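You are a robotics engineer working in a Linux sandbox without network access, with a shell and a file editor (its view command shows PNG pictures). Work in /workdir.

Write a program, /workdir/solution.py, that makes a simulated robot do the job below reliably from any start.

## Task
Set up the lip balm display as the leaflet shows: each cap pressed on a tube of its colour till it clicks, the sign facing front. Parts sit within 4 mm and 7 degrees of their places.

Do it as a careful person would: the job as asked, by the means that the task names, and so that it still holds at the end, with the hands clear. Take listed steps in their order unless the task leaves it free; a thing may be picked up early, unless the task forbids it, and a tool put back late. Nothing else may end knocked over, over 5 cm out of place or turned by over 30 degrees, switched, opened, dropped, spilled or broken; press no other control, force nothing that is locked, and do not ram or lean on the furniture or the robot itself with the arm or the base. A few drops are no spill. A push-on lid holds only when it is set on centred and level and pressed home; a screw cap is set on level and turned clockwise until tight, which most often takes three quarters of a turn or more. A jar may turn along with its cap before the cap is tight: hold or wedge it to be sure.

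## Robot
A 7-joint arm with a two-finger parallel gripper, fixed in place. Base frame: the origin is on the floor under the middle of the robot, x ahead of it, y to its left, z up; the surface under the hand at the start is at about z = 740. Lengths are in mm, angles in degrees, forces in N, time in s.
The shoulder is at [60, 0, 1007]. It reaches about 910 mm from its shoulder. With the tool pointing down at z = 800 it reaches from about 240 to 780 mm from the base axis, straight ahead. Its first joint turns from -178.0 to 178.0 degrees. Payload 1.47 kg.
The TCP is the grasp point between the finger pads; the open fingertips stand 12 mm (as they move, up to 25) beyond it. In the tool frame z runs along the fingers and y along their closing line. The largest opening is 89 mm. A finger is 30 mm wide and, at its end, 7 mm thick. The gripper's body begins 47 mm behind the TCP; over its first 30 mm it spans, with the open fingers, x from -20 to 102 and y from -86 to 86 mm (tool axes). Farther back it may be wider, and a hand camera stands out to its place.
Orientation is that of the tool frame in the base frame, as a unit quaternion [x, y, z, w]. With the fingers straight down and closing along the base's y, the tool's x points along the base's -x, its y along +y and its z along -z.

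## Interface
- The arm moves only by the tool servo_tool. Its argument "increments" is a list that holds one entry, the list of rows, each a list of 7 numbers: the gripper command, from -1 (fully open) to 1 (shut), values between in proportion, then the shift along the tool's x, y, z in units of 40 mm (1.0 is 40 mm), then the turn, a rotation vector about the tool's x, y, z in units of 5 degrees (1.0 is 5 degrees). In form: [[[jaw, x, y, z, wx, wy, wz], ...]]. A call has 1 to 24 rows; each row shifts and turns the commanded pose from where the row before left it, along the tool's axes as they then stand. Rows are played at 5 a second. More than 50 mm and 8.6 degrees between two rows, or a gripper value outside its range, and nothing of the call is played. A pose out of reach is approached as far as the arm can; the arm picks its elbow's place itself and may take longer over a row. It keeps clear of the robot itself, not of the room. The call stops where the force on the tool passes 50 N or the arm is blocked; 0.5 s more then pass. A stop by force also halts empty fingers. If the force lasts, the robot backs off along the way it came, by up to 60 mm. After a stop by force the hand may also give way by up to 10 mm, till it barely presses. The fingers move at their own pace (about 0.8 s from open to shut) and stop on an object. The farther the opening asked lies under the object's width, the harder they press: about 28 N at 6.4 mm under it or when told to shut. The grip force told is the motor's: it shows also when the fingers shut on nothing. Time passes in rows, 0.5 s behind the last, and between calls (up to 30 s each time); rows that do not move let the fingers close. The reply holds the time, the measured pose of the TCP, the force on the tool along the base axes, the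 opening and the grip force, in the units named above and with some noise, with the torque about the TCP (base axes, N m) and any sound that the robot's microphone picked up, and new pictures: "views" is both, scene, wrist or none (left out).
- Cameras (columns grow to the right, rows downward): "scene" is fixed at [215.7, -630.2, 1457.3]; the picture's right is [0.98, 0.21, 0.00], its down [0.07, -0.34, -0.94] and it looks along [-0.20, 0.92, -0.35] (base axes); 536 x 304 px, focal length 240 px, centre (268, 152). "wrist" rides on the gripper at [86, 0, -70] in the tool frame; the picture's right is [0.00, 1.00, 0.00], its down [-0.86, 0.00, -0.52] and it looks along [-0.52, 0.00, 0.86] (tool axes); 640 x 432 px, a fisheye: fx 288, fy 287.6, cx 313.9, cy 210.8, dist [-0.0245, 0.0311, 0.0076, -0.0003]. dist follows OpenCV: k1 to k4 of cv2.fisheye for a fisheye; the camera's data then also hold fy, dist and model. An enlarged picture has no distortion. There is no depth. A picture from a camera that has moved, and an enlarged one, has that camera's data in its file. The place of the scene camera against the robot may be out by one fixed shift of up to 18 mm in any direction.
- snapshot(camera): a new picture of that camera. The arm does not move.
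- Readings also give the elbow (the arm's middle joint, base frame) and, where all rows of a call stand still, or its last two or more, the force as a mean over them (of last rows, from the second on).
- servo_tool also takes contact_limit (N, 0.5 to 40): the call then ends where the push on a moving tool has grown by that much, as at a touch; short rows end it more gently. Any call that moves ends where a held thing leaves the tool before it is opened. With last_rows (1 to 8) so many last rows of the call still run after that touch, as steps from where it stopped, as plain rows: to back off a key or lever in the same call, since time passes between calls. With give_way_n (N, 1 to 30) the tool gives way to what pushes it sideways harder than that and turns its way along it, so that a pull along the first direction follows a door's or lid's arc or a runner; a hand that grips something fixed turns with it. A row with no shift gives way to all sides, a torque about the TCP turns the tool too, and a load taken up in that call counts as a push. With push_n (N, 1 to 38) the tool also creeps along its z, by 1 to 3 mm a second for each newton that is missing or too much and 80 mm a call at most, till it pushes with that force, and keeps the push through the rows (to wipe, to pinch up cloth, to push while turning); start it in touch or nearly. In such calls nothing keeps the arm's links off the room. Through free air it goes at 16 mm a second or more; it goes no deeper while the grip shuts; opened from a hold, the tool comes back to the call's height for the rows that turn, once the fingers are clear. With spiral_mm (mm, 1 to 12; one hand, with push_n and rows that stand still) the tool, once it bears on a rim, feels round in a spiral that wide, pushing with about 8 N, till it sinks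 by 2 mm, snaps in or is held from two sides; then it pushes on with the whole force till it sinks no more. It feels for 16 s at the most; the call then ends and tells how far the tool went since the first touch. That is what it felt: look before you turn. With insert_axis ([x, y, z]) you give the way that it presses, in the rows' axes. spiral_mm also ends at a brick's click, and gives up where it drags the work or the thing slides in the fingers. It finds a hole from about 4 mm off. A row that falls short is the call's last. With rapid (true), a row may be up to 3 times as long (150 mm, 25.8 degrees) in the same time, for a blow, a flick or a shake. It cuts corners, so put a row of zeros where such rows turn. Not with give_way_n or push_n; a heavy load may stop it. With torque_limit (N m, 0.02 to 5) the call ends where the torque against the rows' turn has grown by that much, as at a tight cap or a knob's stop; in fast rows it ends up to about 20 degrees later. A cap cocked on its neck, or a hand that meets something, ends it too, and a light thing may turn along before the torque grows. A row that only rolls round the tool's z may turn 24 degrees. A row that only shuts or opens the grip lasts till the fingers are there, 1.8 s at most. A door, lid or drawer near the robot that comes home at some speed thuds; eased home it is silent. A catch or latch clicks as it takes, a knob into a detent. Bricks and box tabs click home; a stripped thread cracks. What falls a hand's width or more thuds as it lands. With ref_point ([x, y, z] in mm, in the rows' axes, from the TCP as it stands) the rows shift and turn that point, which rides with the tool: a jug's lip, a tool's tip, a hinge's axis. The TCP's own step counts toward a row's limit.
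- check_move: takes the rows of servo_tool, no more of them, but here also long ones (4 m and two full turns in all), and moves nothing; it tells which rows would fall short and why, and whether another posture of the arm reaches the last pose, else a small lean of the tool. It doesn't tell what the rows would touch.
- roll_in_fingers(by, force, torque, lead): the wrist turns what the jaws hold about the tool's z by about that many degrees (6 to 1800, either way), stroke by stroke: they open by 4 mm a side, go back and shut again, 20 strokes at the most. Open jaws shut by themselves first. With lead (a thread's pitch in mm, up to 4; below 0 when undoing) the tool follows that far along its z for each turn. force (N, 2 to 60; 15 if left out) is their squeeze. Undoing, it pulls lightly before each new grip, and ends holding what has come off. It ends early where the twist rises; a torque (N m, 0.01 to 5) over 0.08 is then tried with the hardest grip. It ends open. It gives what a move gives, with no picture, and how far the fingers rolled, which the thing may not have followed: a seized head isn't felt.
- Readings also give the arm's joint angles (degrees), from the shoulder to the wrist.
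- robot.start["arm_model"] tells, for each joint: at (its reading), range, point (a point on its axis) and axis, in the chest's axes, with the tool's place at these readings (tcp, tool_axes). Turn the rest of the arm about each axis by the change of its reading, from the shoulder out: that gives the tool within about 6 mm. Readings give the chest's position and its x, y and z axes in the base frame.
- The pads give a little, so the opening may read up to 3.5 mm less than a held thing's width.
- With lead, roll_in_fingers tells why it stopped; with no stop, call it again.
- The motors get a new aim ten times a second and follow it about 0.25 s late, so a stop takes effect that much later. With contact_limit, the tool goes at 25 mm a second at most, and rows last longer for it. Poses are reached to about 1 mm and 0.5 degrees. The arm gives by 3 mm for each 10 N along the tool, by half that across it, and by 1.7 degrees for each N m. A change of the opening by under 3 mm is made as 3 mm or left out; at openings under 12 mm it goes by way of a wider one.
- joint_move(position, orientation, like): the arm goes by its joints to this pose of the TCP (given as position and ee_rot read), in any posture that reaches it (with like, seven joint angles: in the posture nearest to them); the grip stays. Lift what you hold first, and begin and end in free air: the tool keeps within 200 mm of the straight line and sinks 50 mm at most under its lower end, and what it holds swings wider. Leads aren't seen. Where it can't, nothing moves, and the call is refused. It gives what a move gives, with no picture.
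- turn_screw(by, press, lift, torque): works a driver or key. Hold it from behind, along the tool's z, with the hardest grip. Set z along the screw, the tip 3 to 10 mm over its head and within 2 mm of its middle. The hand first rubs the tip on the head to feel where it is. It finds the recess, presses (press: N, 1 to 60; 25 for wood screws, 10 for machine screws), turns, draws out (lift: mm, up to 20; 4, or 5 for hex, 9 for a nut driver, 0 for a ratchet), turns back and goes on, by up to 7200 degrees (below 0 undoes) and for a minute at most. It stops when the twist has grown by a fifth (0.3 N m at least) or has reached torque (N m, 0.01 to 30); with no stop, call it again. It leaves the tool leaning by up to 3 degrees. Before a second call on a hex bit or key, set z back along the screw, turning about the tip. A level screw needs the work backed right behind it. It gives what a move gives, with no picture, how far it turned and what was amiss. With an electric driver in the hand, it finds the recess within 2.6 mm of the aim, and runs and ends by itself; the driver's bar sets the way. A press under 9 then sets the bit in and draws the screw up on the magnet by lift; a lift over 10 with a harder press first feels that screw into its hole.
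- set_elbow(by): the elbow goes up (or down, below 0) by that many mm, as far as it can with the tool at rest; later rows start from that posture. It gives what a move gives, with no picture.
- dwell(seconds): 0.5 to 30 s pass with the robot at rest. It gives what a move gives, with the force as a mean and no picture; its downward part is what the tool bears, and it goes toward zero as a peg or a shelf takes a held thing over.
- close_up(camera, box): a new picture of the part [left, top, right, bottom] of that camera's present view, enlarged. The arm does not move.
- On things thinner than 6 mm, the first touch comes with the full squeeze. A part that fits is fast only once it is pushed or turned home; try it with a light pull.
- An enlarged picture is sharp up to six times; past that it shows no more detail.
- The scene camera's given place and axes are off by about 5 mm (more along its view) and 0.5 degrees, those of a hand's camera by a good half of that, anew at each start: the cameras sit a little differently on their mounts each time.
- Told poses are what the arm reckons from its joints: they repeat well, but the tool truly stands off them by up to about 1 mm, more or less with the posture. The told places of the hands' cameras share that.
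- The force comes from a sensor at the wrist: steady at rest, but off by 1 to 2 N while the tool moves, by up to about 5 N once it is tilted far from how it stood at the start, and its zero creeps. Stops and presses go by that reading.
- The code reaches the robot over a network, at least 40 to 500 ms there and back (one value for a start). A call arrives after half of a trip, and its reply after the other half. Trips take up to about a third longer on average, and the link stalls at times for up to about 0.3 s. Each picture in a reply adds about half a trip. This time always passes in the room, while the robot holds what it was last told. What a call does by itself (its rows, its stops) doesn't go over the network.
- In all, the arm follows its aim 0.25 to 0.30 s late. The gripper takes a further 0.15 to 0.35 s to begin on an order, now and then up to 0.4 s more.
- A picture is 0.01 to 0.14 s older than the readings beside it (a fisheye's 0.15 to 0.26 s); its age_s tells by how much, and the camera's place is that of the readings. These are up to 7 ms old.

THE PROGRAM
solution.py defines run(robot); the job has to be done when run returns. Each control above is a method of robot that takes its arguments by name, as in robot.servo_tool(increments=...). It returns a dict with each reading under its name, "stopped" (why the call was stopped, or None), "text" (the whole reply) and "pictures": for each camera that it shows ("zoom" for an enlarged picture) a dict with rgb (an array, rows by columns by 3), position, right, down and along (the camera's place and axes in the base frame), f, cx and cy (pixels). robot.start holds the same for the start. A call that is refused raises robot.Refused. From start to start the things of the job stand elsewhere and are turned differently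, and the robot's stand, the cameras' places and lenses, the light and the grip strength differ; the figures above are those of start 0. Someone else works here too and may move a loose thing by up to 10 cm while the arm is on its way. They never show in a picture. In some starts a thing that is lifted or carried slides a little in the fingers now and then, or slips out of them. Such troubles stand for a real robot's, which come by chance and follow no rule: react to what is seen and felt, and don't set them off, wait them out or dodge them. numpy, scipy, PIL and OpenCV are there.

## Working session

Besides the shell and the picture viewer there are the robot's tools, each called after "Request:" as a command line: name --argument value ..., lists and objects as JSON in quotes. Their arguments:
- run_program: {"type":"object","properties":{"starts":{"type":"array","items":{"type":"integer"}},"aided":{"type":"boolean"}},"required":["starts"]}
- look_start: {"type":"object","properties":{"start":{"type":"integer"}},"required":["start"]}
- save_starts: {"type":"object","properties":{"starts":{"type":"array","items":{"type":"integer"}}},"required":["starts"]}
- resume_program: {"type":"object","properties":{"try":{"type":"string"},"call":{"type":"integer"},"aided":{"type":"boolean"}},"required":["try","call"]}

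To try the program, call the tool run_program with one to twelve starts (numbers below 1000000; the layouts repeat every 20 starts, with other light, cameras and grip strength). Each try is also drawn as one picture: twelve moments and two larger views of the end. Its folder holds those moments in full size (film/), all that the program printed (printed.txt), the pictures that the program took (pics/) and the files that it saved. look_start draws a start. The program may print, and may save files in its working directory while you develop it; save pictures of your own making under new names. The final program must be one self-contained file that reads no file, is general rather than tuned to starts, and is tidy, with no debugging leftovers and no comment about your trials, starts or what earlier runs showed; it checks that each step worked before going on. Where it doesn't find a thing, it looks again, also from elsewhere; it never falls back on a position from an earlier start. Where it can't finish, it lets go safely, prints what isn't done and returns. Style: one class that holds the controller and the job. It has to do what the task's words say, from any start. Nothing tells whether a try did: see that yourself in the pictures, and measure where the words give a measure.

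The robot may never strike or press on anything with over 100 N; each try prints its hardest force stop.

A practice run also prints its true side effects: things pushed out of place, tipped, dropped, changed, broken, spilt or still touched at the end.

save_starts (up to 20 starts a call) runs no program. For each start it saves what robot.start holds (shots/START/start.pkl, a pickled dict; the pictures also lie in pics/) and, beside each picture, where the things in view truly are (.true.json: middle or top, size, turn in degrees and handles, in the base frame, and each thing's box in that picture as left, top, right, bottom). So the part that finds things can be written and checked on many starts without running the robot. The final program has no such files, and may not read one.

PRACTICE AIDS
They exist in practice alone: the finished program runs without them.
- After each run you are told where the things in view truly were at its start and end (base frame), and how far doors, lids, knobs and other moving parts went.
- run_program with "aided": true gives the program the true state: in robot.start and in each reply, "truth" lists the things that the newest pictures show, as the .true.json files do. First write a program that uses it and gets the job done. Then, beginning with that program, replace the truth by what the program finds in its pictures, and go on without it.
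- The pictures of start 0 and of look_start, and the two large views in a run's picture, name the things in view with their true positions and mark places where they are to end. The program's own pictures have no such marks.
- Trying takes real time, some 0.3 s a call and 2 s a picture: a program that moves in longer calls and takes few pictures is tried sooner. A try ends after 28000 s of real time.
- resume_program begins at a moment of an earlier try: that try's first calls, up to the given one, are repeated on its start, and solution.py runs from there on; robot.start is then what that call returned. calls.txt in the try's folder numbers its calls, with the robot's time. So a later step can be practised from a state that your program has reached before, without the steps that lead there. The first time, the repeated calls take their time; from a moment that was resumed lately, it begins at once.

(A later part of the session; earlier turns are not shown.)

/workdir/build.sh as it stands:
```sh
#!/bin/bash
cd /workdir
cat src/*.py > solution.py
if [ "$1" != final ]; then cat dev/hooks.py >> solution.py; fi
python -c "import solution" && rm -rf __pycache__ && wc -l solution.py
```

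```bash
cd /workdir && sed -n 520,933p src/50_job.py
```

```text
        if part.kind == "post":   # the jaws square it
            self.grip.hold = self.grip.hold @ upright((0, 0, 0), (heading(self.grip.hold[1]) + 45) % 90 - 45)
        self.check_hold()
        lift, part.sunk = part.sunk + 8, 0
        self.move(raised(self.aim, lift), 5)

    def release(self):
        """Opens the fingers and draws them up clear of the part."""
        part, self.held = self.held, None
        self.set_jaws(self.grip.opening)
        top = corners_of(box_of(part, self.hand @ self.grip.hold))[:, 2].max()
        self.move(raised(self.aim, top + 16 - lowest(self.hand)), 8)

    def holding(self):
        return self.held is not None and WIDTHS[self.held.kind] / 2 < self.opening < self.grip.width + 3

    def check_hold(self):
        if not self.holding():
            raise RuntimeError(f"the {self.held.kind} is not in the fingers")

    def measure_hold(self, view):
        """Finds how the part sits in the fingers: much as it was taken, or slid down."""
        self.check_hold()
        place = view.hand @ self.grip.hold
        if astray(self.held):   # held by its edges it may have swung; by its faces, it shows only edge-on
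            frame, free = view.hand @ pose((0, 0, fingertip(self.grip.width))), edgewise(self.held, self.grip)
            places = [swung(place, frame[:3, 3], swing * frame[:3, 1]) for swing in span(12 * free, 3)]
            shifts = grid(span(9 * free, 1), span(1, 1), span(6 * free, 1)) @ frame[:3, :3].T
            play = (2, 1, 2, 1.5, 3, 1.5) if free else (0.01, 1, 0.01, 0.3, 0.01, 0.5)
            found, quality = locate(view, self.held, places, shifts, 1, play, frame)
            self.grip.hold = inverse(view.hand) @ found
            return quality
        frame = upright(apply(view.hand, (0, 0, GRIPS[self.held.kind][1])), hand_yaw(view.hand))
        for drops, play in ((np.arange(0, 12, 0.7), 1.0), (np.zeros(1), 0.1)):
            shifts = grid(span(6, 0.5), span(1.4, 0.7), -drops) @ frame[:3, :3].T
            found, quality = locate(view, self.held, [place], shifts, 0.7, (1, 0.5, play, 0.3, 0.3, 0.4), frame, 1)
            if found[2, 3] < place[2, 3] - 2:
                break
        self.grip.hold = inverse(view.hand) @ found
        return quality

    def measure_stand(self, view):
        place, quality = locate(view, self.stand, [self.stand.pose], grid(span(4, 1), span(4, 1), [0]), 1,
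                                (2, 2, 0.01, 0.01, 0.01, 0.3), count=1)
        if quality < 0.4:
            raise RuntimeError("the stand is not where it was")
        self.stand.pose = place

    def measure_seated(self, view, step):
        """The pose of the step's part in the stand, or None if it isn't there."""
        part = self.seated(step)
        part.pose, quality = locate(view, part, [part.pose], grid(span(3, 1), span(3, 1), [0]), 1,
                                    (2, 2, 0.01, 0.5, 0.5, 2), count=2)
        fits = quality > (0.8 if part.kind == "sign" else 0.5)
        return part.pose if fits and (part.kind != "cap" or covers_neck(view, part)) else None

    def measure_seat(self, step, seat, view):
        """The seat, put right by the picture of the stand, or of the tube that a cap goes on."""
        if step.kind == "cap":
            tube = self.measure_seated(view, self.steps[self.steps.index(step) - len(COLUMNS)])
            if tube is None:
                raise RuntimeError("the tube is not in its hole")
            target = apply(tube, (0, 0, SIZE["tube"][2] - 3))
        else:
            self.measure_stand(view)
            target = (self.stand.pose @ step.seat)[:3, 3]
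        return shifted(seat, (target - seat[:3, 3]) * (1, 1, 0))

    def measure_slot(self, seat, view):
        """The sign's seat in the rack, put right by the picture."""
        place, quality = locate(view, new_part("empty rack", "wood"), [self.rack @ upright((0, 0, 0), a) for a in span(24, 2)],
                                grid(span(30, 1.6), span(30, 1.6), [0]), 1.6, (3, 3, 0.01, 0.01, 0.01, 2))
        if quality < 0.55:
            raise RuntimeError("the rack is not where it was")
        self.rack, self.holders["rack"] = place, new_part("rack", "wood", place)
        return min(slot_places(place, range(0, 360, 90)), key=lambda other: np.linalg.norm(turn_of(inverse(seat) @ other)))

    def find_hole(self, goal, depth):
        """Tries the held part at goal, then at points round it, till it sinks in; tells if it did. A sign that
        is held by a corner is tried along the slot, so that it bears only under the fingers."""
        offsets = np.vstack([np.zeros(3), ring((0, 0, 0), 0.8, 6)[0], ring((0, 0, 0), 1.6, 10)[0], ring((0, 0, 0), 2.4, 12)[0]])
        lever = (goal @ self.grip.hold - goal)[:3, 3] * (1, 1, 0)
        if astray(self.held) and not edgewise(self.held, self.grip) and np.linalg.norm(lever) > 36:
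            offsets = np.outer(np.arange(-6, 10, 2.5), unit(lever))
        for offset in offsets:
            aim = shifted(goal, offset)
            self.move(raised(aim, self.hand[2, 3] + 2.5 - aim[2, 3]), 8)
            self.feel_to(raised(aim, -3))
            if self.hand[2, 3] - goal[2, 3] < depth / 2:
                return True
            self.check_hold()
        return False

    def insert(self, seat, depth, aside, measure):
        """Looks at the held part, over its seat and that far aside, and at the seat in one picture (measure puts
        the seat right by it). Sets it in and lets go; tells if it was felt to be home."""
        part, goal = self.held, seat @ inverse(self.grip.hold)
        rim = ring(foot_of(part, seat) + depth * UP, 25, 8)[0]
        self.carry(shifted(goal, (depth + 20) * UP + aside))
        for _ in range(2):
            view = self.close_up(np.vstack([corners_of(box_of(part, self.hand @ self.grip.hold)), rim]), 8)
            self.measure_hold(view)
            goal = measure(seat, view) @ inverse(self.grip.hold)
            if self.find_hole(goal, depth):
                home, part.pose = abs(self.hand[2, 3] - goal[2, 3]) < 2.5, self.hand @ self.grip.hold
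                self.release()
                return home
            self.move(raised(self.aim, goal[2, 3] + depth + 20 - self.aim[2, 3]), 8)
            self.move(shifted(self.aim, aside))
        raise RuntimeError(f"the {part.kind} won't go in")

    def set_in(self, step):
        """Sets the held part into the step's seat; tells if it was felt to be home."""
        seat = self.easiest(all_turns(step.kind, self.seated(step).pose), self.grip)[1]
        aside = -22 * self.stand.pose[:3, 1] * (step.kind == "sign")   # so that no post shows behind it
        return self.insert(seat, SINKS[step.kind], aside, partial(self.measure_seat, step))

    def set_in_rack(self, places):
        """Sets the held sign into the rack at the easiest of these places."""
        sign, (cost, seat) = self.held, self.easiest(places, self.grip)
        if cost == np.inf:
            raise RuntimeError("the sign can't be set into the rack")
        goal = seat @ inverse(self.grip.hold)
        self.travel(self.overhead(goal), flipped(goal))
        self.insert(seat, SIZE["rack"][2] - RESTS["sign"][1], 22 * self.rack[:3, 1], self.measure_slot)
        sign.pose = raised(sign.pose, TABLE + RESTS["sign"][1] - foot_of(sign)[2])
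        sign.sunk, sign.at_home = RESTS["sign"][2], True
        self.loose.append(sign)

    def press_home(self, step, place):
        """Presses the part down with the shut fingertips, a cap till it clicks, and checks its height."""
        top = apply(place, (0, 0, SIZE[step.kind][2]))
        touch = hand_pose(top + FINGERTIP * UP, hand_yaw(self.hand))
        self.move(raised(touch, 16))
        self.set_jaws(0)
        for force in (18, 24, 30) if step.kind == "cap" else (8,):
            self.move(raised(touch, 5 if step.kind == "cap" else 14), 5)
            self.feel_to(raised(touch, -GIVE * force - 3), 1, force)
            if "snap" in self.heard:
                break
        height = self.hand[2, 3] - touch[2, 3]
        self.move(raised(touch, 20), 8)
        self.set_jaws(OPEN)
        if height > 3.5:
            raise RuntimeError(f"the {step.kind} stands {height:.0f} mm too high")

    def inspect(self, step):
        """The part's pose in its seat, seen from above, or None if it isn't there."""
        return self.measure_seated(self.close_up(corners_of(box_of(self.seated(step))), 15), step)

    def survey(self):
        """Points of the table round the stand, and for each: how far it is from the known things, and how
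        far from the table's edge and anything else."""
        middle, boxes = self.stand.pose[:3, 3], self.obstacles()
        points = grid(span(340, 10), span(340, 10), [0]) + middle
        room, bare = np.min([distance(points, box) for box in boxes], 0), False
        for roll in (-80, 80):
            self.travel(self.viewpoint(middle - 60 * along(azimuth(self.stand.pose)), azimuth(self.stand.pose) - roll, 380, 10))
            view = self.overview()
            bare |= (sample(colour_map(view, "lit"), project(view, points)) > 0.9) & ~hidden(view, points, SHOULDER)
        known = (bare | (room < 35)).reshape(int(np.sqrt(len(points))), -1)
        return points, room, 10 * distance_transform_edt(np.pad(known, 1))[1:-1, 1:-1].ravel()

    def free_spots(self):
        """Some spots of bare table by the stand and well inside the table's edge, those with the most room first."""
        points, room, margin = self.survey()
        reach = np.linalg.norm((points - SHOULDER)[:, :2], axis=1)
        usable = (room > 35) & (margin > 45) & (reach > 260) & (reach < gap(self.stand.pose, pose(SHOULDER)) + 80)
        merit = np.minimum(room, 80) + np.minimum(margin, 90) / 2 - np.linalg.norm(points - self.stand.pose[:3, 3], axis=1) / 4
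        chosen = []
        for spot in points[usable][np.argsort(-merit[usable])]:
            if all(np.linalg.norm(spot - other) > 45 for other in chosen):
                chosen.append(spot)
        return chosen[:10]

    def room_at(self, spots, part, posing):
        """places(hold) for leaving the part at one of the spots, with the hand short of what is behind the stand."""
        outward, boxes = along(azimuth(self.stand.pose)), self.obstacles(part.pose)

        def fits(place, hold):
            beyond = (apply(place @ inverse(hold), hand_points()) - self.stand.pose[:3, 3]) @ outward
            return beyond.max() < 130 and min(distance(axis_of(part, place), box).min() for box in boxes) > 25
        return lambda hold: [place for spot in spots for place in posing(part, hold, spot) if fits(place, hold)]

    def set_down(self, places):
        """Lowers the held part at the easiest of these places till it rests, and lets go."""
        cost, place = self.easiest(places, self.grip)
        if cost == np.inf:
            raise RuntimeError(f"there is no room to set the {self.held.kind} down")
        goal = place @ inverse(self.grip.hold)
        self.travel(self.overhead(goal))
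        self.check_hold()
        if not self.feel_to(raised(goal, 6), 5):
            self.feel_to(raised(goal, -8), 1, 3)
        if self.hand[2, 3] > goal[2, 3] + 15:
            raise RuntimeError("something is in the way")
        self.mishaps.append(np.array([*place[:2, 3], TABLE]))
        self.release()
        return place

    def look_at_ends(self, part):
        """Finds which way round a cap or a post lies."""
        evidence = 0.0
        for side in heading(part.pose[:3, 2]) + np.array([180, 0, 90, 270]):
            if abs(evidence) < 0.15:
                self.look_from(part, middle_of(part) + SIZE[part.kind][2] / 2 * along(side), side)
                evidence += right_way_round(self.sight(part, 18), part)
        if evidence < 0:
            part.pose = end_for_end(part)

    def stand_up(self, part):
        """Moves a part to bare table, as far upright as one grip allows; tells if there was such a grip."""
        spots = self.free_spots()
        if lying(part) and part.kind != "tube":
            self.look_at_ends(part)
        places = self.pick(part, self.room_at(spots, part, righted_places), self.room_at(spots, part, moved_places))
        if places:
            part.pose = self.set_down(places)
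            spot = (*middle_of(part)[:2], TABLE)
            if standing(part):
                part.pose = upright(spot, heading(part.pose[:3, 0]))
            elif lying(part):
                part.pose = upright(spot, heading(part.pose[:3, 2])) @ laid(part.kind)
            self.loose.append(part)
        return bool(places)

    def slide_sign(self, sign, places):
        """Draws the sign with the shut fingertips to where it lies flat and can be gripped for the places. They
        press on its middle or, if it leans, by its low edge, so as not to drag along what it leans on."""
        spots = apply(sign.pose, [(0, 0, 35), (0, 0, 6), (0, 0, 64), (-58, 0, 35), (58, 0, 35)])
        spot = spots[np.argmin(spots[:, 2] + (0, 3, 3, 3, 3))]
        points, _, margin = self.survey()
        unsafe, middle, boxes = points[margin == 0], middle_of(sign), self.terrain()
        flat = raised(flattened(sign, sign.pose), TABLE + SIZE["sign"][1] / 2 - middle[2])
        face = apply(flat, grid(span(66, 6), [0], np.linspace(0, SIZE["sign"][2], 13)))
        self.loose = [other for other in self.loose if other is not sign]
        ways = []
        for shift in grid(span(220, 20), [0], span(180, 12)) @ flat[:3, :3].T:
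            overlaps = [np.count_nonzero(levels_at(face + share * shift, boxes)) for share in np.linspace(0, 1, 12)]
            if not overlaps[-1] and max(overlaps) < overlaps[0] + 20:
                ways.append((np.linalg.norm(shift) + 25 * (max(overlaps) - overlaps[0]), shift))
        for _, shift in sorted(ways, key=lambda way: way[0]):
            sign.pose = shifted(flat, shift)
            if distance(unsafe, box_of(sign)).min(initial=99) > 20 and self.choose_grip(sign, places):
                break
        else:
            raise RuntimeError("there is no room to slide the sign")
        self.jaws = 0
        hands = [hand_pose(spot + FINGERTIP * UP, azimuth(flat) + roll) for roll in span(120, 30)]
        touch = min(hands, key=lambda hand: sum(strain(shifted(hand, 8 * UP + at * shift), self.obstacles(), 0) for at in (0, 0.5, 1)))
        self.travel(raised(touch, 25))
        self.feel_to(raised(touch, -6), 1.5, 3)
        self.play([self.aim] * 10 + self.path(shifted(self.aim, shift), 3), push_n=4)
        self.move(raised(self.aim, 30), 8)
        self.mishaps.append(foot_of(sign))
        self.loose.append(sign)

    def roll_upright(self, spots):
        """Turns the sign, held by a top corner, upright in the fingers by rolling it on the table at one of the spots."""
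        boxes, edge = self.obstacles(), grid(span(66, 11), [0], [0])
        places = [place for spot in spots for yaw in range(0, 360, 30) for place in [upright(spot, yaw)]
                  if min(distance(apply(place, edge), box).min() for box in boxes) > 15]
        paths = [(sum(strain(hand, boxes) for hand in path[::12]) + index / 10, place, path) for index, place in enumerate(places)
                 for path in [rolling_path(self.grip.hold, place)]]
        cost, place, path = min(paths, key=lambda choice: choice[0], default=(np.inf, None, None))
        if cost == np.inf:
            raise RuntimeError("there is no room to turn the sign")
        self.travel(raised(path[0], 12))
        self.check_hold()
        self.feel_to(raised(path[0], -8), 1, 2)
        self.play([raised(hand, 2) for hand in path[2:20]], contact_limit=25)
        self.play([raised(hand, 2) for hand in path[20:]], contact_limit=5)
        self.move(raised(self.hand, 5))
        self.feel_to(raised(self.aim, -25), 1.5, 8)
        self.grip.hold = inverse(self.hand) @ shifted(place, (self.hand - path[-1])[:3, 3] * (1, 1, 0))
        self.move(raised(self.aim, 30), 8)

    def stand_sign_up(self, sign):
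        """Moves the sign to the rack: upright if one grip allows, else on a short edge, to be rolled upright from there."""
        if self.rack is None:
            raise RuntimeError("the sign is not in its rack")
        upright_places, on_end = slot_places(self.rack, [0]), slot_places(self.rack, [90, 270])
        if sign.sunk and lying(sign):
            spots = self.free_spots()
            if self.pick(sign, lambda hold: on_end if by_top_corner(hold) else []):
                self.roll_upright(spots)
                self.set_in_rack(upright_places)
        elif places := self.pick(sign, lambda hold: upright_places, lambda hold: on_end):
            self.set_in_rack(places)
        elif not self.choose_grip(sign, lambda hold: upright_places + on_end):
            self.slide_sign(sign, lambda hold: on_end)

    def make_room(self, part):
        """Moves the part's nearest neighbour out of the fingers' way."""
        near = [(distance(axis_of(part), box_of(other)).min(), other) for other in self.loose
                if other is not part and other.kind != "sign"]
        apart, neighbour = min(near, key=lambda item: item[0], default=(np.inf, None))
        if apart < 40:
            self.stand_up(neighbour)

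    def fetch(self, step, stray_first):
        """Takes a part for the step: the nearest of those astray, or of those in their holders."""
        parts = [part for part in self.loose if alike(part, step)]
        if not parts:
            raise RuntimeError(f"no {step.kind} is in sight")
        part = min(parts, key=lambda part: (part.at_home == stray_first, gap(part.pose, pose(SHOULDER))))
        for _ in range(7):
            if standing(part) and not astray(part) and self.pick(part, lambda hold: all_turns(step.kind, self.seated(step).pose)):
                return
            if part.kind == "sign":
                self.stand_sign_up(part)
            elif not self.stand_up(part):
                self.make_room(part)
        raise RuntimeError(f"the {step.kind} can't be gripped for its place")

    def look_at_seat(self, step):
        """Goes over the step's seat, to see it from the front; the part's pose in it, or None."""
        point = middle_of(self.seated(step)) + SIZE[step.kind][2] / 2 * UP
        yaws = heading(self.stand.pose[:3, 0]) + np.array([-90, -60, -120, -30, -150])
        hands = [hand_pose(point + 60 * UP, yaw) for yaw in yaws]
        self.travel(self.overhead(next(hand for hand in hands if abs(wrist_roll(hand)) < WRIST_ROLL)))
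        return self.inspect(step)

    def put_down(self):
        """Leaves the held part on bare table, or the sign in the rack."""
        part = self.held
        if part.kind == "sign":
            self.set_in_rack(slot_places(self.rack, range(0, 360, 90)))
        else:
            self.set_down(self.room_at(self.free_spots(), part, moved_places)(self.grip.hold))

    # ------------------------------------------------------------ the job

    def get_clear(self):
        """Rises over everything, with open fingers unless they hold a part."""
        if not self.holding():
            if self.held:
                self.mishaps.append(np.array([*self.hand[:2, 3], TABLE]))
            self.held = None
            self.set_jaws(self.grip.opening if self.grip else OPEN)
        self.play(self.path(self.overhead(self.aim), 10))
        self.unwind()

    def prepare(self, attempt):
        if not attempt:
            self.unwind()
        self.find_stand()
        self.calibrate_camera()
        self.take_stock()

    def do_step(self, step, attempt):
        """On a later attempt it first finds out how things stand; every second time, a part that is
        still held is put down and taken anew, as is a sign that was on its way to the rack."""
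        home = False
        if attempt:
            self.find_stand()
        else:
            self.heard = ""
        if self.held and (attempt % 2 == 0 or astray(self.held)):
            self.put_down()
        if self.held or not attempt or self.look_at_seat(step) is None:
            if attempt and not self.held:
                self.take_stock()
            if not self.held:
                self.fetch(step, attempt < 3)
            home = self.set_in(step)
        place = self.look_at_seat(step) if step.kind == "sign" else self.inspect(step)
        if place is None:
            raise RuntimeError(f"the {step.kind} is not in its place")
        if "snap" not in self.heard if step.kind == "cap" else not home:
            self.press_home(step, place)
        if step.kind == "cap" and "snap" not in self.heard:
            if attempt < 2:
                raise RuntimeError("the cap did not click")
            print(f"{step.name}: it is down as far as it goes, but no click was heard")
        step.done = True

    def persist(self, name, action, *arguments):
        """Tries the action again after each setback; tells whether it came to its end."""
        self.setbacks = []
        for attempt in range(ATTEMPTS):
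            try:
                if attempt:
                    self.get_clear()
                action(*arguments, attempt)
                return True
            except (RuntimeError, self.robot.Refused) as setback:
                print(f"{name}: {setback}")
                self.setbacks += [] if self.held else [self.hand]
                self.aim = self.hand if isinstance(setback, self.robot.Refused) else self.aim
        return False

    def withdraw(self, attempt):
        """Lets go of what is still held, as a last resort where it was taken, and rises."""
        if self.held and attempt < 2:
            self.put_down()
        elif self.held:
            self.travel(self.overhead(self.grip.hand))
            self.feel_to(raised(self.grip.hand, -70), 4, 3)
            self.release()
        self.travel(raised(self.overhead(self.aim), 40))

    def run(self):
        if self.persist("looking round", self.prepare):
            for step in self.steps:
                if not self.persist(step.name, self.do_step, step):
                    break
        self.persist("withdrawing", self.withdraw)
        undone = [step.name for step in self.steps if not step.done]
        print("Not done: " + ", ".join(undone) if undone else "The display is set up.")


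def run(robot):
    DisplayJob(robot).run()
```

```bash
cd /workdir && sed -i 's/self.feel_to(raised(self.aim, -25), 1.5, 8)/self.feel_to(raised(self.aim, -45), 1.5, 8)/' src/50_job.py && grep -n "raised(self.aim, -45)" src/50_job.py && cat src/10_head.py && cat dev/hooks.py && cat dev/drop.py
```

```text
793:        self.feel_to(raised(self.aim, -45), 1.5, 8)
"""Sets up the lip balm display in the order of its leaflet.

Parts are found by fitting their outlines to close-ups of the wrist camera, whose mount is first
calibrated on the stand. Each part is measured again in the fingers, in the same picture as the
place that it goes to, and is then set in by touch.

Poses are 4 x 4 matrices, lengths mm, angles degrees. A part's frame lies in the middle of its foot
with z along its height. Stand, rack and sign face their -y; a post's slot opens to its +x.
"""
from functools import lru_cache, partial
from types import SimpleNamespace

import cv2
import numpy as np
from scipy.ndimage import distance_transform_edt
from scipy.optimize import least_squares
from scipy.spatial.transform import Rotation

# The kit
TABLE = 740.0
COLUMNS = {"mint": -45.0, "rose": 0.0, "honey": 45.0}   # the stand's x, as the leaflet shows
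ROWS = {"back": (1.8, 52.0), "front": (-45.3, 30.0)}    # the stand's y, and the step's height
STEP_Y = -23.0
TUBE_HOLE, TUBE_DEPTH = 8.7, 20.0
POST_X, POST_Y, POST_HOLE, POST_DEPTH = 68.1, 49.9, 7.35, 30.0
SHOULDER_OF_TUBE = 49.0
SLOT_DEPTH = 47.0
RACK_SLOT, RACK_HOLE = (0.0, 18.0, 68.0, 2.2), (30.0, -16.0, 8.5, 8.5)   # (x, y, half sizes)
LOGO = (-34.4, -1.5, 35.0)   # on the sign
SIGN_SURROUND = [(x, 0, z) for x in (-70, 70) for z in (25, 45, 65)] + [(x, 0, 78) for x in range(-50, 51, 25)]
SIZE = {"stand": (176.0, 140.0, 52.0), "tube": (15.3, 15.3, 62.5), "cap": (16.1, 16.1, 18.0),
        "post": (14.0, 14.0, 125.0), "sign": (132.0, 3.0, 70.0),
        "block": (144.0, 90.0, 20.0), "board": (144.0, 90.0, 8.0), "rack": (150.0, 68.0, 18.0),
        "empty rack": (150.0, 68.0, 18.0)}
HOLDERS = {"tube": "block", "cap": "board", "post": "rack", "sign": "rack"}
HOLDER_COLOURS = {"block": "blue", "board": "wood", "rack": "wood"}
RESTS = {"tube": ("blue", 5, 16), "cap": ("wood", 8, 0),   # in its holder: (its colour, foot's height, hidden)
         "post": ("wood", 4, 16), "sign": ("wood", 6, 13)}
GROUNDS = [("table", 0, 0), ("wood", 8, 0), ("blue", 20, 0), ("wood", 18, 0), ("brown", 30, 0), ("brown", 52, 0)]
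SINKS = {"tube": TUBE_DEPTH, "cap": SIZE["tube"][2] - SHOULDER_OF_TUBE, "post": POST_DEPTH, "sign": SLOT_DEPTH}
PATCHES = {"tube": (None, 5, 45, 24), "cap": (None, 5, 45, 24),   # (colour, least and most size, radius)
           "post": ("wood", 18, 150, 80), "sign": ("green", 22, 110, 60)}
FAINTEST_HOLLOW = {"cap": 0.2, "post": 0.1}   # the contrast of a mouth or a slot
SLOPES = (-63, -48, -34, -21, -10, 10, 21, 34, 48, 63)   # at which a fallen part is looked for, leaning on something
KIT_RADIUS = 500.0   # round the stand
TURNS = {"tube": 15, "cap": 15, "post": 90, "sign": 180}   # steps of yaw at which it can be gripped
GRIPS = {"tube": (45, 15), "cap": (11, 19.5), "post": (108, 13), "sign": (59, 13)}   # (its z, the tool's z)
ASIDES = {"tube": (0, -8, 8, -11, 11), "cap": (0, -8, 8, -11, 11),   # of the fingers, from the part's axis
          "post": (0, -8, 8), "sign": (0, -20, 20)}
RIGHTING_GRIPS = {   # of a lying part: (the hand's yaw from its z, the hand's pitch, its z at the fingertips)
    "tube": ((0, -25, 34), (0, -40, 34), (180, 62, 32), (180, 48, 34)), "cap": ((0, -10, 17.5), (180, 62, 1)),
    "post": ((0, -25, 95), (0, -40, 95), (180, 62, 90), (180, 45, 90), (180, 25, 95))}
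WIDTHS = {"tube": 15.2, "cap": 17.1, "post": 14.1, "sign": 2.8}   # as the jaws read them

# The robot
SHOULDER = np.array([60.0, 0.0, 1007.0])
ARM_LENGTH, ARM_FOLDED = 642.0, 128.0   # shoulder to wrist
WRIST_BEHIND, WRIST_ASIDE = 246.8, 76.0   # from the TCP
UPPER_ARM, FOREARM, FOREARM_DROOP = 297.5, 351.0, 12.7
WRIST_ROLL = 140.0
PLAIN_JOINTS = (-18.0, 0.0, 114.0, 0.0, 84.0, 0.0)   # but for the first: elbow up, fingers down, camera outward
FLIPPED_JOINTS = (10.0, 0.0, 110.0, 0.0, -45.0, 0.0)   # likewise, with the wrist bent upward
HIGH = 1090.0   # of the TCP, over the leaflet
FINGERTIP, FINGER_HALF = 25.0, 15.5   # beyond the TCP at small openings; half a finger's width
FULL_OPENING, OPEN = 89.0, 25.0
GIVE = 0.6   # mm per N, of arm and fingers
STATIONS = ((0, 330, 30), (-15, 420, 45), (22, 300, 14), (-22, 330, 30),   # of the hand, to look round:
            (-15, 300, 14), (20, 400, 45), (50, 330, 28), (-50, 330, 28))  # (azimuth, radius, pitch)
ATTEMPTS = 8
UP = np.array([0.0, 0.0, 1.0])


# ---------------------------------------------------------------- poses

def wrap(angle):
    return (angle + 180.0) % 360.0 - 180.0


def heading(vector):
    return np.degrees(np.arctan2(vector[1], vector[0]))


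def along(angle):
    return np.array([np.cos(np.radians(angle)), np.sin(np.radians(angle)), 0.0])


def unit(vector):
    return vector / np.maximum(np.linalg.norm(vector, axis=-1, keepdims=True), 1e-9)


def pose(shift=(0, 0, 0), turn=(0, 0, 0)):
    """A pose from a shift and a rotation vector."""
    matrix = np.eye(4)
    matrix[:3, :3] = Rotation.from_rotvec(np.radians(turn)).as_matrix()
    matrix[:3, 3] = shift
    return matrix


def upright(point, yaw=0.0):
    return pose(point, (0, 0, yaw))


def hand_pose(point, yaw, pitch=0.0):
    """Fingers down, the camera's side toward yaw; pitch raises that side."""
    return upright(point, yaw) @ pose(turn=(180, 0, 0)) @ pose(turn=(0, pitch, 0))


def hand_yaw(hand):
    return heading(hand[:3, 1]) + 90.0


def inverse(matrix):
    return np.linalg.inv(matrix)


def apply(matrix, points):
    return np.asarray(points, float) @ matrix[:3, :3].T + matrix[:3, 3]


def shifted(matrix, shift):
    return pose(shift) @ matrix


def raised(matrix, height):
    return shifted(matrix, height * UP)


def backed(hand, height):
    """Raised by that height, on a way square to the fingers' closing line."""
    way = UP - hand[2, 1] * hand[:3, 1]
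    return shifted(hand, way * height / way[2])


def swung(matrix, point, turn):
    """Turned about that point by a rotation vector of the base frame."""
    return pose(point, turn) @ shifted(matrix, -np.asarray(point))


def turn_of(matrix):
    return np.degrees(Rotation.from_matrix(matrix[:3, :3]).as_rotvec())


def lean_of(matrix):
    return np.degrees(np.arccos(np.clip(matrix[2, 2], -1, 1)))


def gap(a, b):
    """The level distance between two poses."""
    return np.linalg.norm(a[:2, 3] - b[:2, 3])


def grid(*axes):
    return np.stack(np.meshgrid(*axes, indexing="ij"), -1).reshape(-1, len(axes))


def span(half, step):
    count = int(np.ceil(half / step))
    return np.arange(-count, count + 1) * step



# ================================================================ development hooks
import pickle, time as _time
np.set_printoptions(precision=2, suppress=True, linewidth=200)
_LOG = open("log.txt", "w"); _S = SimpleNamespace(n=0, job=None, truth=[], t=0, depth=0, view=None)
def log(*a): print(f"[{_S.t:6.1f}]" + "  " * _S.depth, *a, file=_LOG, flush=True)
def desc(P): return "none" if P is None else f"{P[:3,3].round(1)} yaw {heading(P[:3,0]):.1f} lean {lean_of(P):.1f}"
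class _Robot:
    def __init__(s, r): s.r = r; s.start = r.start; s.Refused = r.Refused; s.calls = 0
    def __getattr__(s, name):
        def call(**k):
            try: o = getattr(s.r, name)(**k)
            except s.Refused as e: log("REFUSED", name, str(e)[:80], _S.last.get("joint angles")); raise
            s.calls += 1; _S.last = o; _S.t = o.get("time_s", _S.t)
            if o.get("truth"): _S.truth = o["truth"]
            opts = {a: b for a, b in k.items() if a not in ("increments", "insert_axis")}
            if name == "servo_tool" and (o["stopped"] or opts or o.get("heard")):
                log("call", s.calls, opts, "p", o["position"], "F", o["wrist_force"], "w", o["gripper_width"], "q", np.round(o["joint angles"][2:]).astype(int), "|", (o["stopped"] or "").replace("the force on the tool changed by as much as was asked","touch").replace("stopped in ","").split("; the commanded")[0][:260], "|", o.get("heard") or "")
            return o
        return call
_make_view = make_view
def make_view(*a):
    v = _make_view(*a); _S.n += 1; v.n = _S.n; v.truth = _S.truth
    d = {k: x for k, x in vars(v).items() if k not in ("image", "cache", "rgb")}
    d["png"] = cv2.imencode(".jpg", v.rgb[..., ::-1], [cv2.IMWRITE_JPEG_QUALITY, 96])[1]; d["white"] = a[2]
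    pickle.dump(d, open(f"v{v.n:03d}.pkl", "wb")); return v
_FITS = []
_NAMES = {"tube": "lip balm", "cap": "balm cap", "post": "sign post", "sign": "display sign", "stand": "display stand", "block": "pouring block", "board": "cap board", "rack": "sign holder", "empty rack": "sign holder"}
def _note(tag, view, part, P, q):
    c = apply(P, (0, 0, SIZE[part.kind][2] / 2)); T = [t for t in view.truth if _NAMES[part.kind] in t["name"]]; e = ""
    if T and q > 0.3:
        t = min(T, key=lambda t: np.linalg.norm(c - t["centre"])); e = f"err {(c - t['centre']).round(1)} tilt {t['tilt']} yaw {t['yaw']}"
    if tag != "loc" or part is not getattr(_S.job, "held", None) and (q > 0.5 or _S.depth > 1): log(tag, f"v{view.n}", part.kind, part.colour or "", desc(P), f"q {q:.2f}", e)
    _FITS.append((tag, view.n, part.kind, part.colour, part.sunk, P, q)); pickle.dump(_FITS, open("fits.pkl", "wb"))
_locate = locate
def locate(view, part, *a, **k):
    P, q = _locate(view, part, *a, **k); _note("loc", view, part, P, q); return P, q
def _trace(name):
    f = getattr(DisplayJob, name)
    def g(self, *a, **k):
        log(">", name, *[getattr(x, "name", None) or getattr(x, "kind", "") for x in a], "call", self.robot.calls); _S.depth += 1; _S.job = self
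        try: return f(self, *a, **k)
        except RuntimeError as e: log("!!", e); raise
        finally: _S.depth -= 1
    setattr(DisplayJob, name, g)
for _n in ("find_stand calibrate_camera take_stock do_step pick set_in set_in_rack slide_sign roll_upright stand_sign_up flip_wrist press_home inspect release find_hole stand_up make_room look_at_ends free_spots unwind put_down get_clear withdraw").split():
    if hasattr(DisplayJob, _n): _trace(_n)
_mh = DisplayJob.measure_hold
def measure_hold(self, view, *a, **k):
    before = self.grip.hold; q = _mh(self, view, *a, **k); _note("hold", view, self.held, view.hand @ self.grip.hold, q or 0)
    log("   hold", before[:3, 3], "->", self.grip.hold[:3, 3], "turn", turn_of(self.grip.hold @ inverse(before))); return q
DisplayJob.measure_hold = measure_hold
_ch = DisplayJob.check_hold
def check_hold(self):
    if not self.holding() or self.held.kind == "sign": log("opening", self.opening, "grip force", _S.last.get("grip_force"))
    _ch(self)
DisplayJob.check_hold = check_hold
_cc = DisplayJob.calibrate_camera
def calibrate_camera(self):
    _cc(self); log("mount", self.mount[:3, 3], turn_of(self.mount), desc(self.stand.pose))
DisplayJob.calibrate_camera = calibrate_camera
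_run = run
def run(robot):
    t = _time.process_time()
    try: _run(_Robot(robot))
    finally: log("end cpu", round(_time.process_time() - t))

_fs = fallen_sign
def fallen_sign(view):
    p = _fs(view)
    if p.pose is not None: _note("sheet", view, p, p.pose, p.quality)
    return p
_ho = right_way_round
def right_way_round(view, part):
    h = _ho(view, part); log("hollowness (right way round)", f"v{view.n}", round(float(h), 2)); return h
_cg = DisplayJob.choose_grip
def choose_grip(self, part, places):
    g = _cg(self, part, places); h = g and g.hand
    if (not part.at_home or not standing(part)) and (g or part.kind != "sign"): log("grip", "none" if g is None else f"{h[:3,3].round(0)} roll {wrist_roll(h):.0f} pitch {180-lean_of(h):.0f}*{np.sign(h[2,0]):.0f} open {g.opening} cost {g.cost} strain {strain(h, self.obstacles(part.pose), g.opening):.1f}")
    if g is None and part.kind != "sign": pickle.dump((vars(part), [vars(p) for p in self.parts()], self.obstacles(part.pose)), open("nogrip.pkl", "wb"))
    return g
DisplayJob.choose_grip = choose_grip
_sd = DisplayJob.set_down
def set_down(self, places):
    c, p = self.easiest(places, self.grip)
    if p is not None:
        h = p @ inverse(self.grip.hold); log("set_down", len(places), f"strain {c:.1f}", desc(p), f"roll {wrist_roll(h):.0f} pitch {180-lean_of(h):.0f}*{np.sign(h[2,0]):.0f}")
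    return _sd(self, places)
DisplayJob.set_down = set_down

_mv = DisplayJob.follow
def follow(self, aims):
    start, goal = self.aim, aims[-1]
    try: return _mv(self, aims)
    except RuntimeError:
        log("move from", desc(start), "to", desc(goal), "at", desc(self.hand), "stretch", round(stretch(self.hand)), "bend", round(wrist_bend(self.hand), 2), _S.last["joint angles"], _S.last["elbow"], _S.last["text"][:400].replace("\n", " ")); raise
DisplayJob.follow = follow

_settle = settle
def settle(view, post):
    global locate
    noted, locate = locate, _locate
    try: P, q = _settle(view, post)
    finally: locate = noted
    _note("loc", view, post, P, q); return P, q


# ================================================================ practice: simulated drops
import zlib
def _scenario(self):
    rng = np.random.default_rng(globals().get("DROP_SEED") or zlib.crc32(self.lens.rgb.tobytes()))
    self.robot.start.setdefault("arm_model", {"at": [46.97, 2.34, 0.34, 99.93, 0.02, 77.72, -132.66], "range": [[-175.0, 175.0], [-116.0, 118.0], [-175.0, 175.0], [-3.0, 181.0], [-175.0, 175.0], [-95.0, 178.0], [-175.0, 175.0]], "point": [[60.0, 0.0, 0.0], [60.0, 0.0, 0.0], [68.2, 8.7, 292.8], [103.7, 47.3, 290.6], [341.8, 305.4, 293.6], [341.8, 305.4, 293.6], [393.3, 361.3, 196.6]], "axis": [[0.0, 0.0, 1.0], [-0.731, 0.6824, 0.0], [0.0279, 0.0298, 0.9992], [-0.735, 0.6781, 0.0002], [0.6625, 0.7183, -0.2125], [-0.735, 0.6781, 0.0005], [-0.0003, 0.0005, -1.0]], "slides": [False, False, False, False, False, False, False], "tcp": [393.3, 361.4, 46.8], "tool_axes": [[-1.0, 0.0006, 0.0003], [0.0006, 1.0, 0.0005], [-0.0003, 0.0005, -1.0]]})
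    _cal = DisplayJob.calibrate_camera
    def cal(self):
        if "DROP_MOUNT" in globals(): self.mount, self.stand.pose = pose(*DROP_MOUNT), upright(*DROP_STAND)
        else: _cal(self)
        for i in globals().get("DROP_DONE", []): self.steps[i].done = True
        if "DROP_MISHAP" in globals(): self.mishaps.append(np.array([*DROP_MISHAP, TABLE]))
        if "DROP_RACK" in globals():
            x, y, yaw = DROP_RACK; self.rack = upright((x, y, TABLE), yaw) @ pose((0, -20, 0)); self.mishaps.append(self.rack[:3, 3])
    DisplayJob.calibrate_camera = cal
    if "DROP_MOUNT" in globals():
        self.stand.pose = upright(*DROP_STAND); self.outlook = azimuth(self.stand.pose); self.mount = pose(*DROP_MOUNT)
    if not self.persist("looking round", self.prepare): return
    order = DROP_STEPS
    pending = set(rng.choice(14, DROP_AT, replace=False).tolist() if isinstance(DROP_AT, int) else DROP_AT)
    _carry, _follow, _do = DisplayJob.carry, DisplayJob.follow, DisplayJob.set_in
    def set_in(self, step):
        _S.drop = self.steps.index(step) in pending; pending.discard(self.steps.index(step)); _S.follows = 0
        return _do(self, step)
    def follow(self, aims):
        if getattr(_S, "drop", False):
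            _S.follows += 1
            if _S.follows == 2:
                _S.drop = False; k = int(globals().get("DROP_FRACTION", rng.uniform(0.1, 0.9)) * len(aims)); tilt = rng.choice(DROP_TILTS)
                if tilt:
                    self.play(aims[:k + 1]); self.move(raised(self.aim, DROP_LIFT) @ pose(turn=(0, tilt, 0))); self.jaws = 40; self.play([self.aim] * 4)
                else:
                    self.play(aims[:max(k - 2, 1)]); self.jaws = 40; self.play(aims[max(k - 2, 1):k + 4] or [self.aim])
                log("DROPPED", self.held.kind, desc(self.hand @ self.grip.hold)); self.jaws = OPEN
                raise RuntimeError("dropped on purpose")
        return _follow(self, aims)
    DisplayJob.set_in, DisplayJob.follow = set_in, follow
    for i in order:
        step = self.steps[i]
        if not self.persist(step.name, self.do_step, step): print("FAILED", step.name); break
    self.persist("withdrawing", self.withdraw)
DisplayJob.run = _scenario
```

```bash
cd /workdir && ./build.sh final && cp solution.py /tmp/final_v9.py
```

```text
1918 solution.py
```

Request:
run_program --starts '[142]'

```text
start 142: the program ran to its end; ended at 816 s after 424 calls; force stops 0; side effects: none; picture: runs/073_start142/film.png
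truly, at the start (base frame, mm): display stand middle [520.0, 234.0, 766.0], turned -46.0 degrees; mint lip balm middle [348.0, 297.0, 776.0], turned -131.0 degrees; rose lip balm middle [286.0, 324.0, 776.0], turned -106.0 degrees; honey lip balm middle [381.0, 357.0, 776.0], turned -81.0 degrees; mint lip balm middle [301.0, 281.0, 776.0], turned -56.0 degrees; rose lip balm middle [396.0, 313.0, 776.0], turned -31.0 degrees; honey lip balm middle [333.0, 341.0, 776.0], turned -6.0 degrees; sign post middle [701.0, 168.0, 806.0], turned -60.0 degrees; sign post middle [731.0, 116.0, 806.0], turned -150.0 degrees; display sign middle [748.0, 160.0, 781.0], turned -60.0 degrees; balm cap middle [511.0, 76.0, 748.0], turned 102.0 degrees; balm cap middle [614.0, 10.0, 757.0], turned 118.0 degrees; balm cap middle [593.0, 50.0, 757.0], turned 118.0 degrees; balm cap middle [570.0, -14.0, 757.0], turned 118.0 degrees; pouring block middle [341.0, 319.0, 750.0], turned -71.0 degrees; pale rail middle [163.0, 467.0, 747.0], turned -40.0 degrees
truly, at the end (base frame, mm): display stand middle [520.0, 234.0, 766.0], turned -46.0 degrees; mint lip balm middle [457.0, 235.0, 781.0], turned -129.0 degrees; rose lip balm middle [522.0, 235.0, 803.0], turned -167.0 degrees; mint lip balm middle [490.0, 267.0, 803.0], turned -128.0 degrees; rose lip balm middle [488.0, 202.0, 781.0], turned -66.0 degrees; honey lip balm middle [553.0, 203.0, 803.0], turned -125.0 degrees; sign post middle [508.0, 318.0, 824.0], turned -46.0 degrees; sign post middle [603.0, 220.0, 824.0], turned 134.0 degrees; display sign middle [556.0, 269.0, 875.0], turned -46.0 degrees; balm cap middle [490.0, 267.0, 830.0], turned 86.0 degrees; balm cap middle [488.0, 202.0, 808.0], turned 167.0 degrees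; balm cap middle [520.0, 170.0, 808.0], turned 168.0 degrees; balm cap middle [457.0, 235.0, 808.0], turned -158.0 degrees; balm cap middle [522.0, 235.0, 830.0], turned 80.0 degrees; balm cap middle [553.0, 203.0, 830.0], turned 89.0 degrees; leaflet middle [665.0, 507.0, 873.0], turned -45.0 degrees
The display is set up.
```

View /workdir/runs/073_start142/film.png

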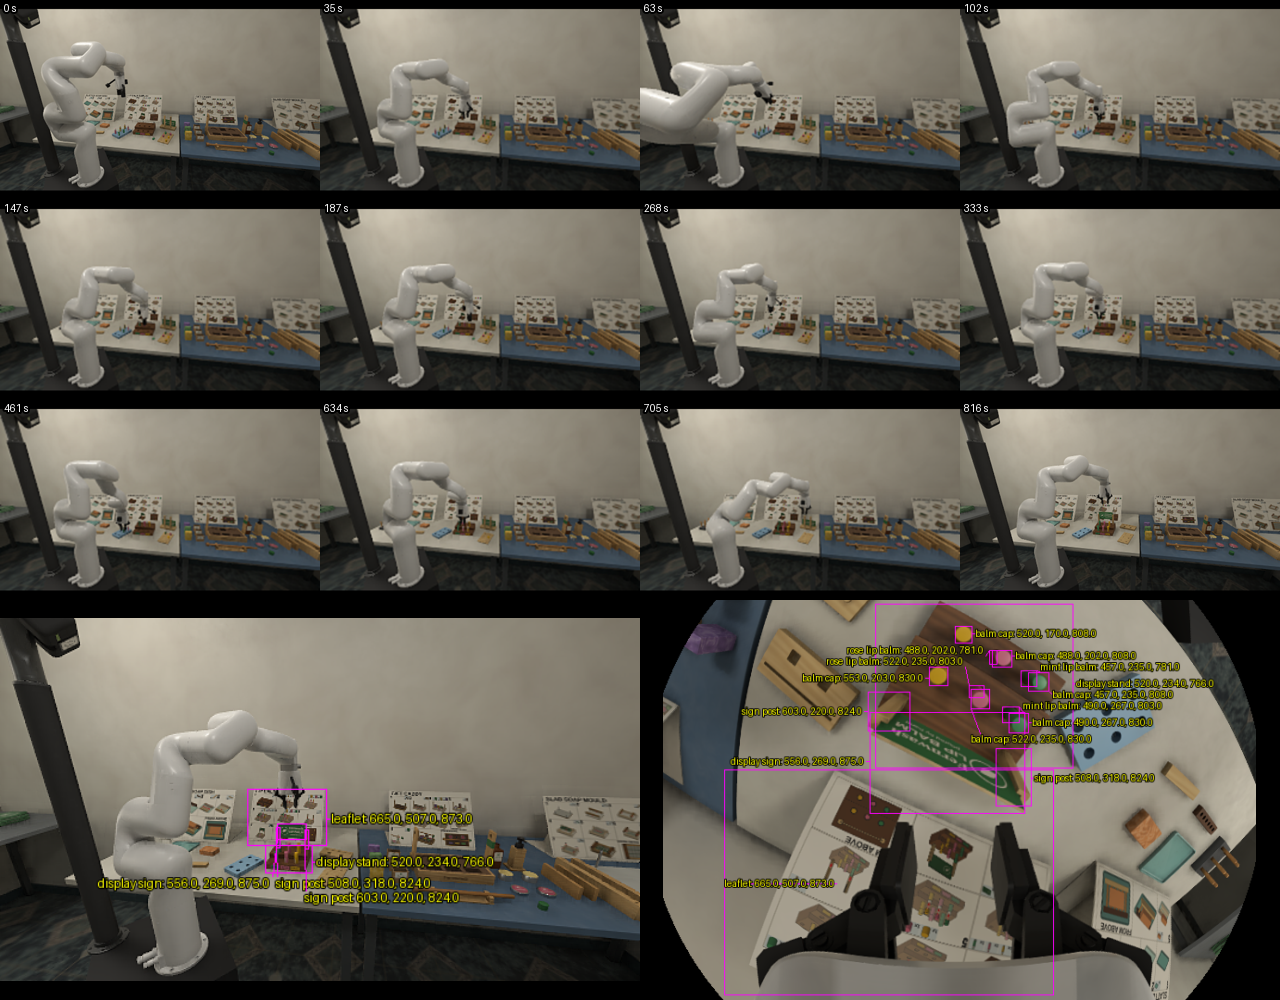

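```bash
cd /workdir && cat runs/073_start142/printed.txt; ls runs/073_start142; cat dev/endsheet.py
```

```text
The display is set up.
calls.txt
film
film.png
pics
printed.txt
solution.py
import sys,glob,cv2,numpy as np,os
ims=[]
for d in sorted(sum([glob.glob(f'runs/{p}*') for p in sys.argv[1:]],[])):
    f=cv2.imread(d+'/film.png'); im=f[600:1000,640:1280].copy()
    im=cv2.resize(im,(512,320),interpolation=cv2.INTER_AREA)
    cv2.putText(im,d.split('start')[-1],(4,24),0,0.8,(255,255,255),2); ims.append(im)
while len(ims)%3: ims.append(ims[0]*0)
cv2.imwrite('dev/out.png',np.vstack([np.hstack(ims[i:i+3]) for i in range(0,len(ims),3)]))
```

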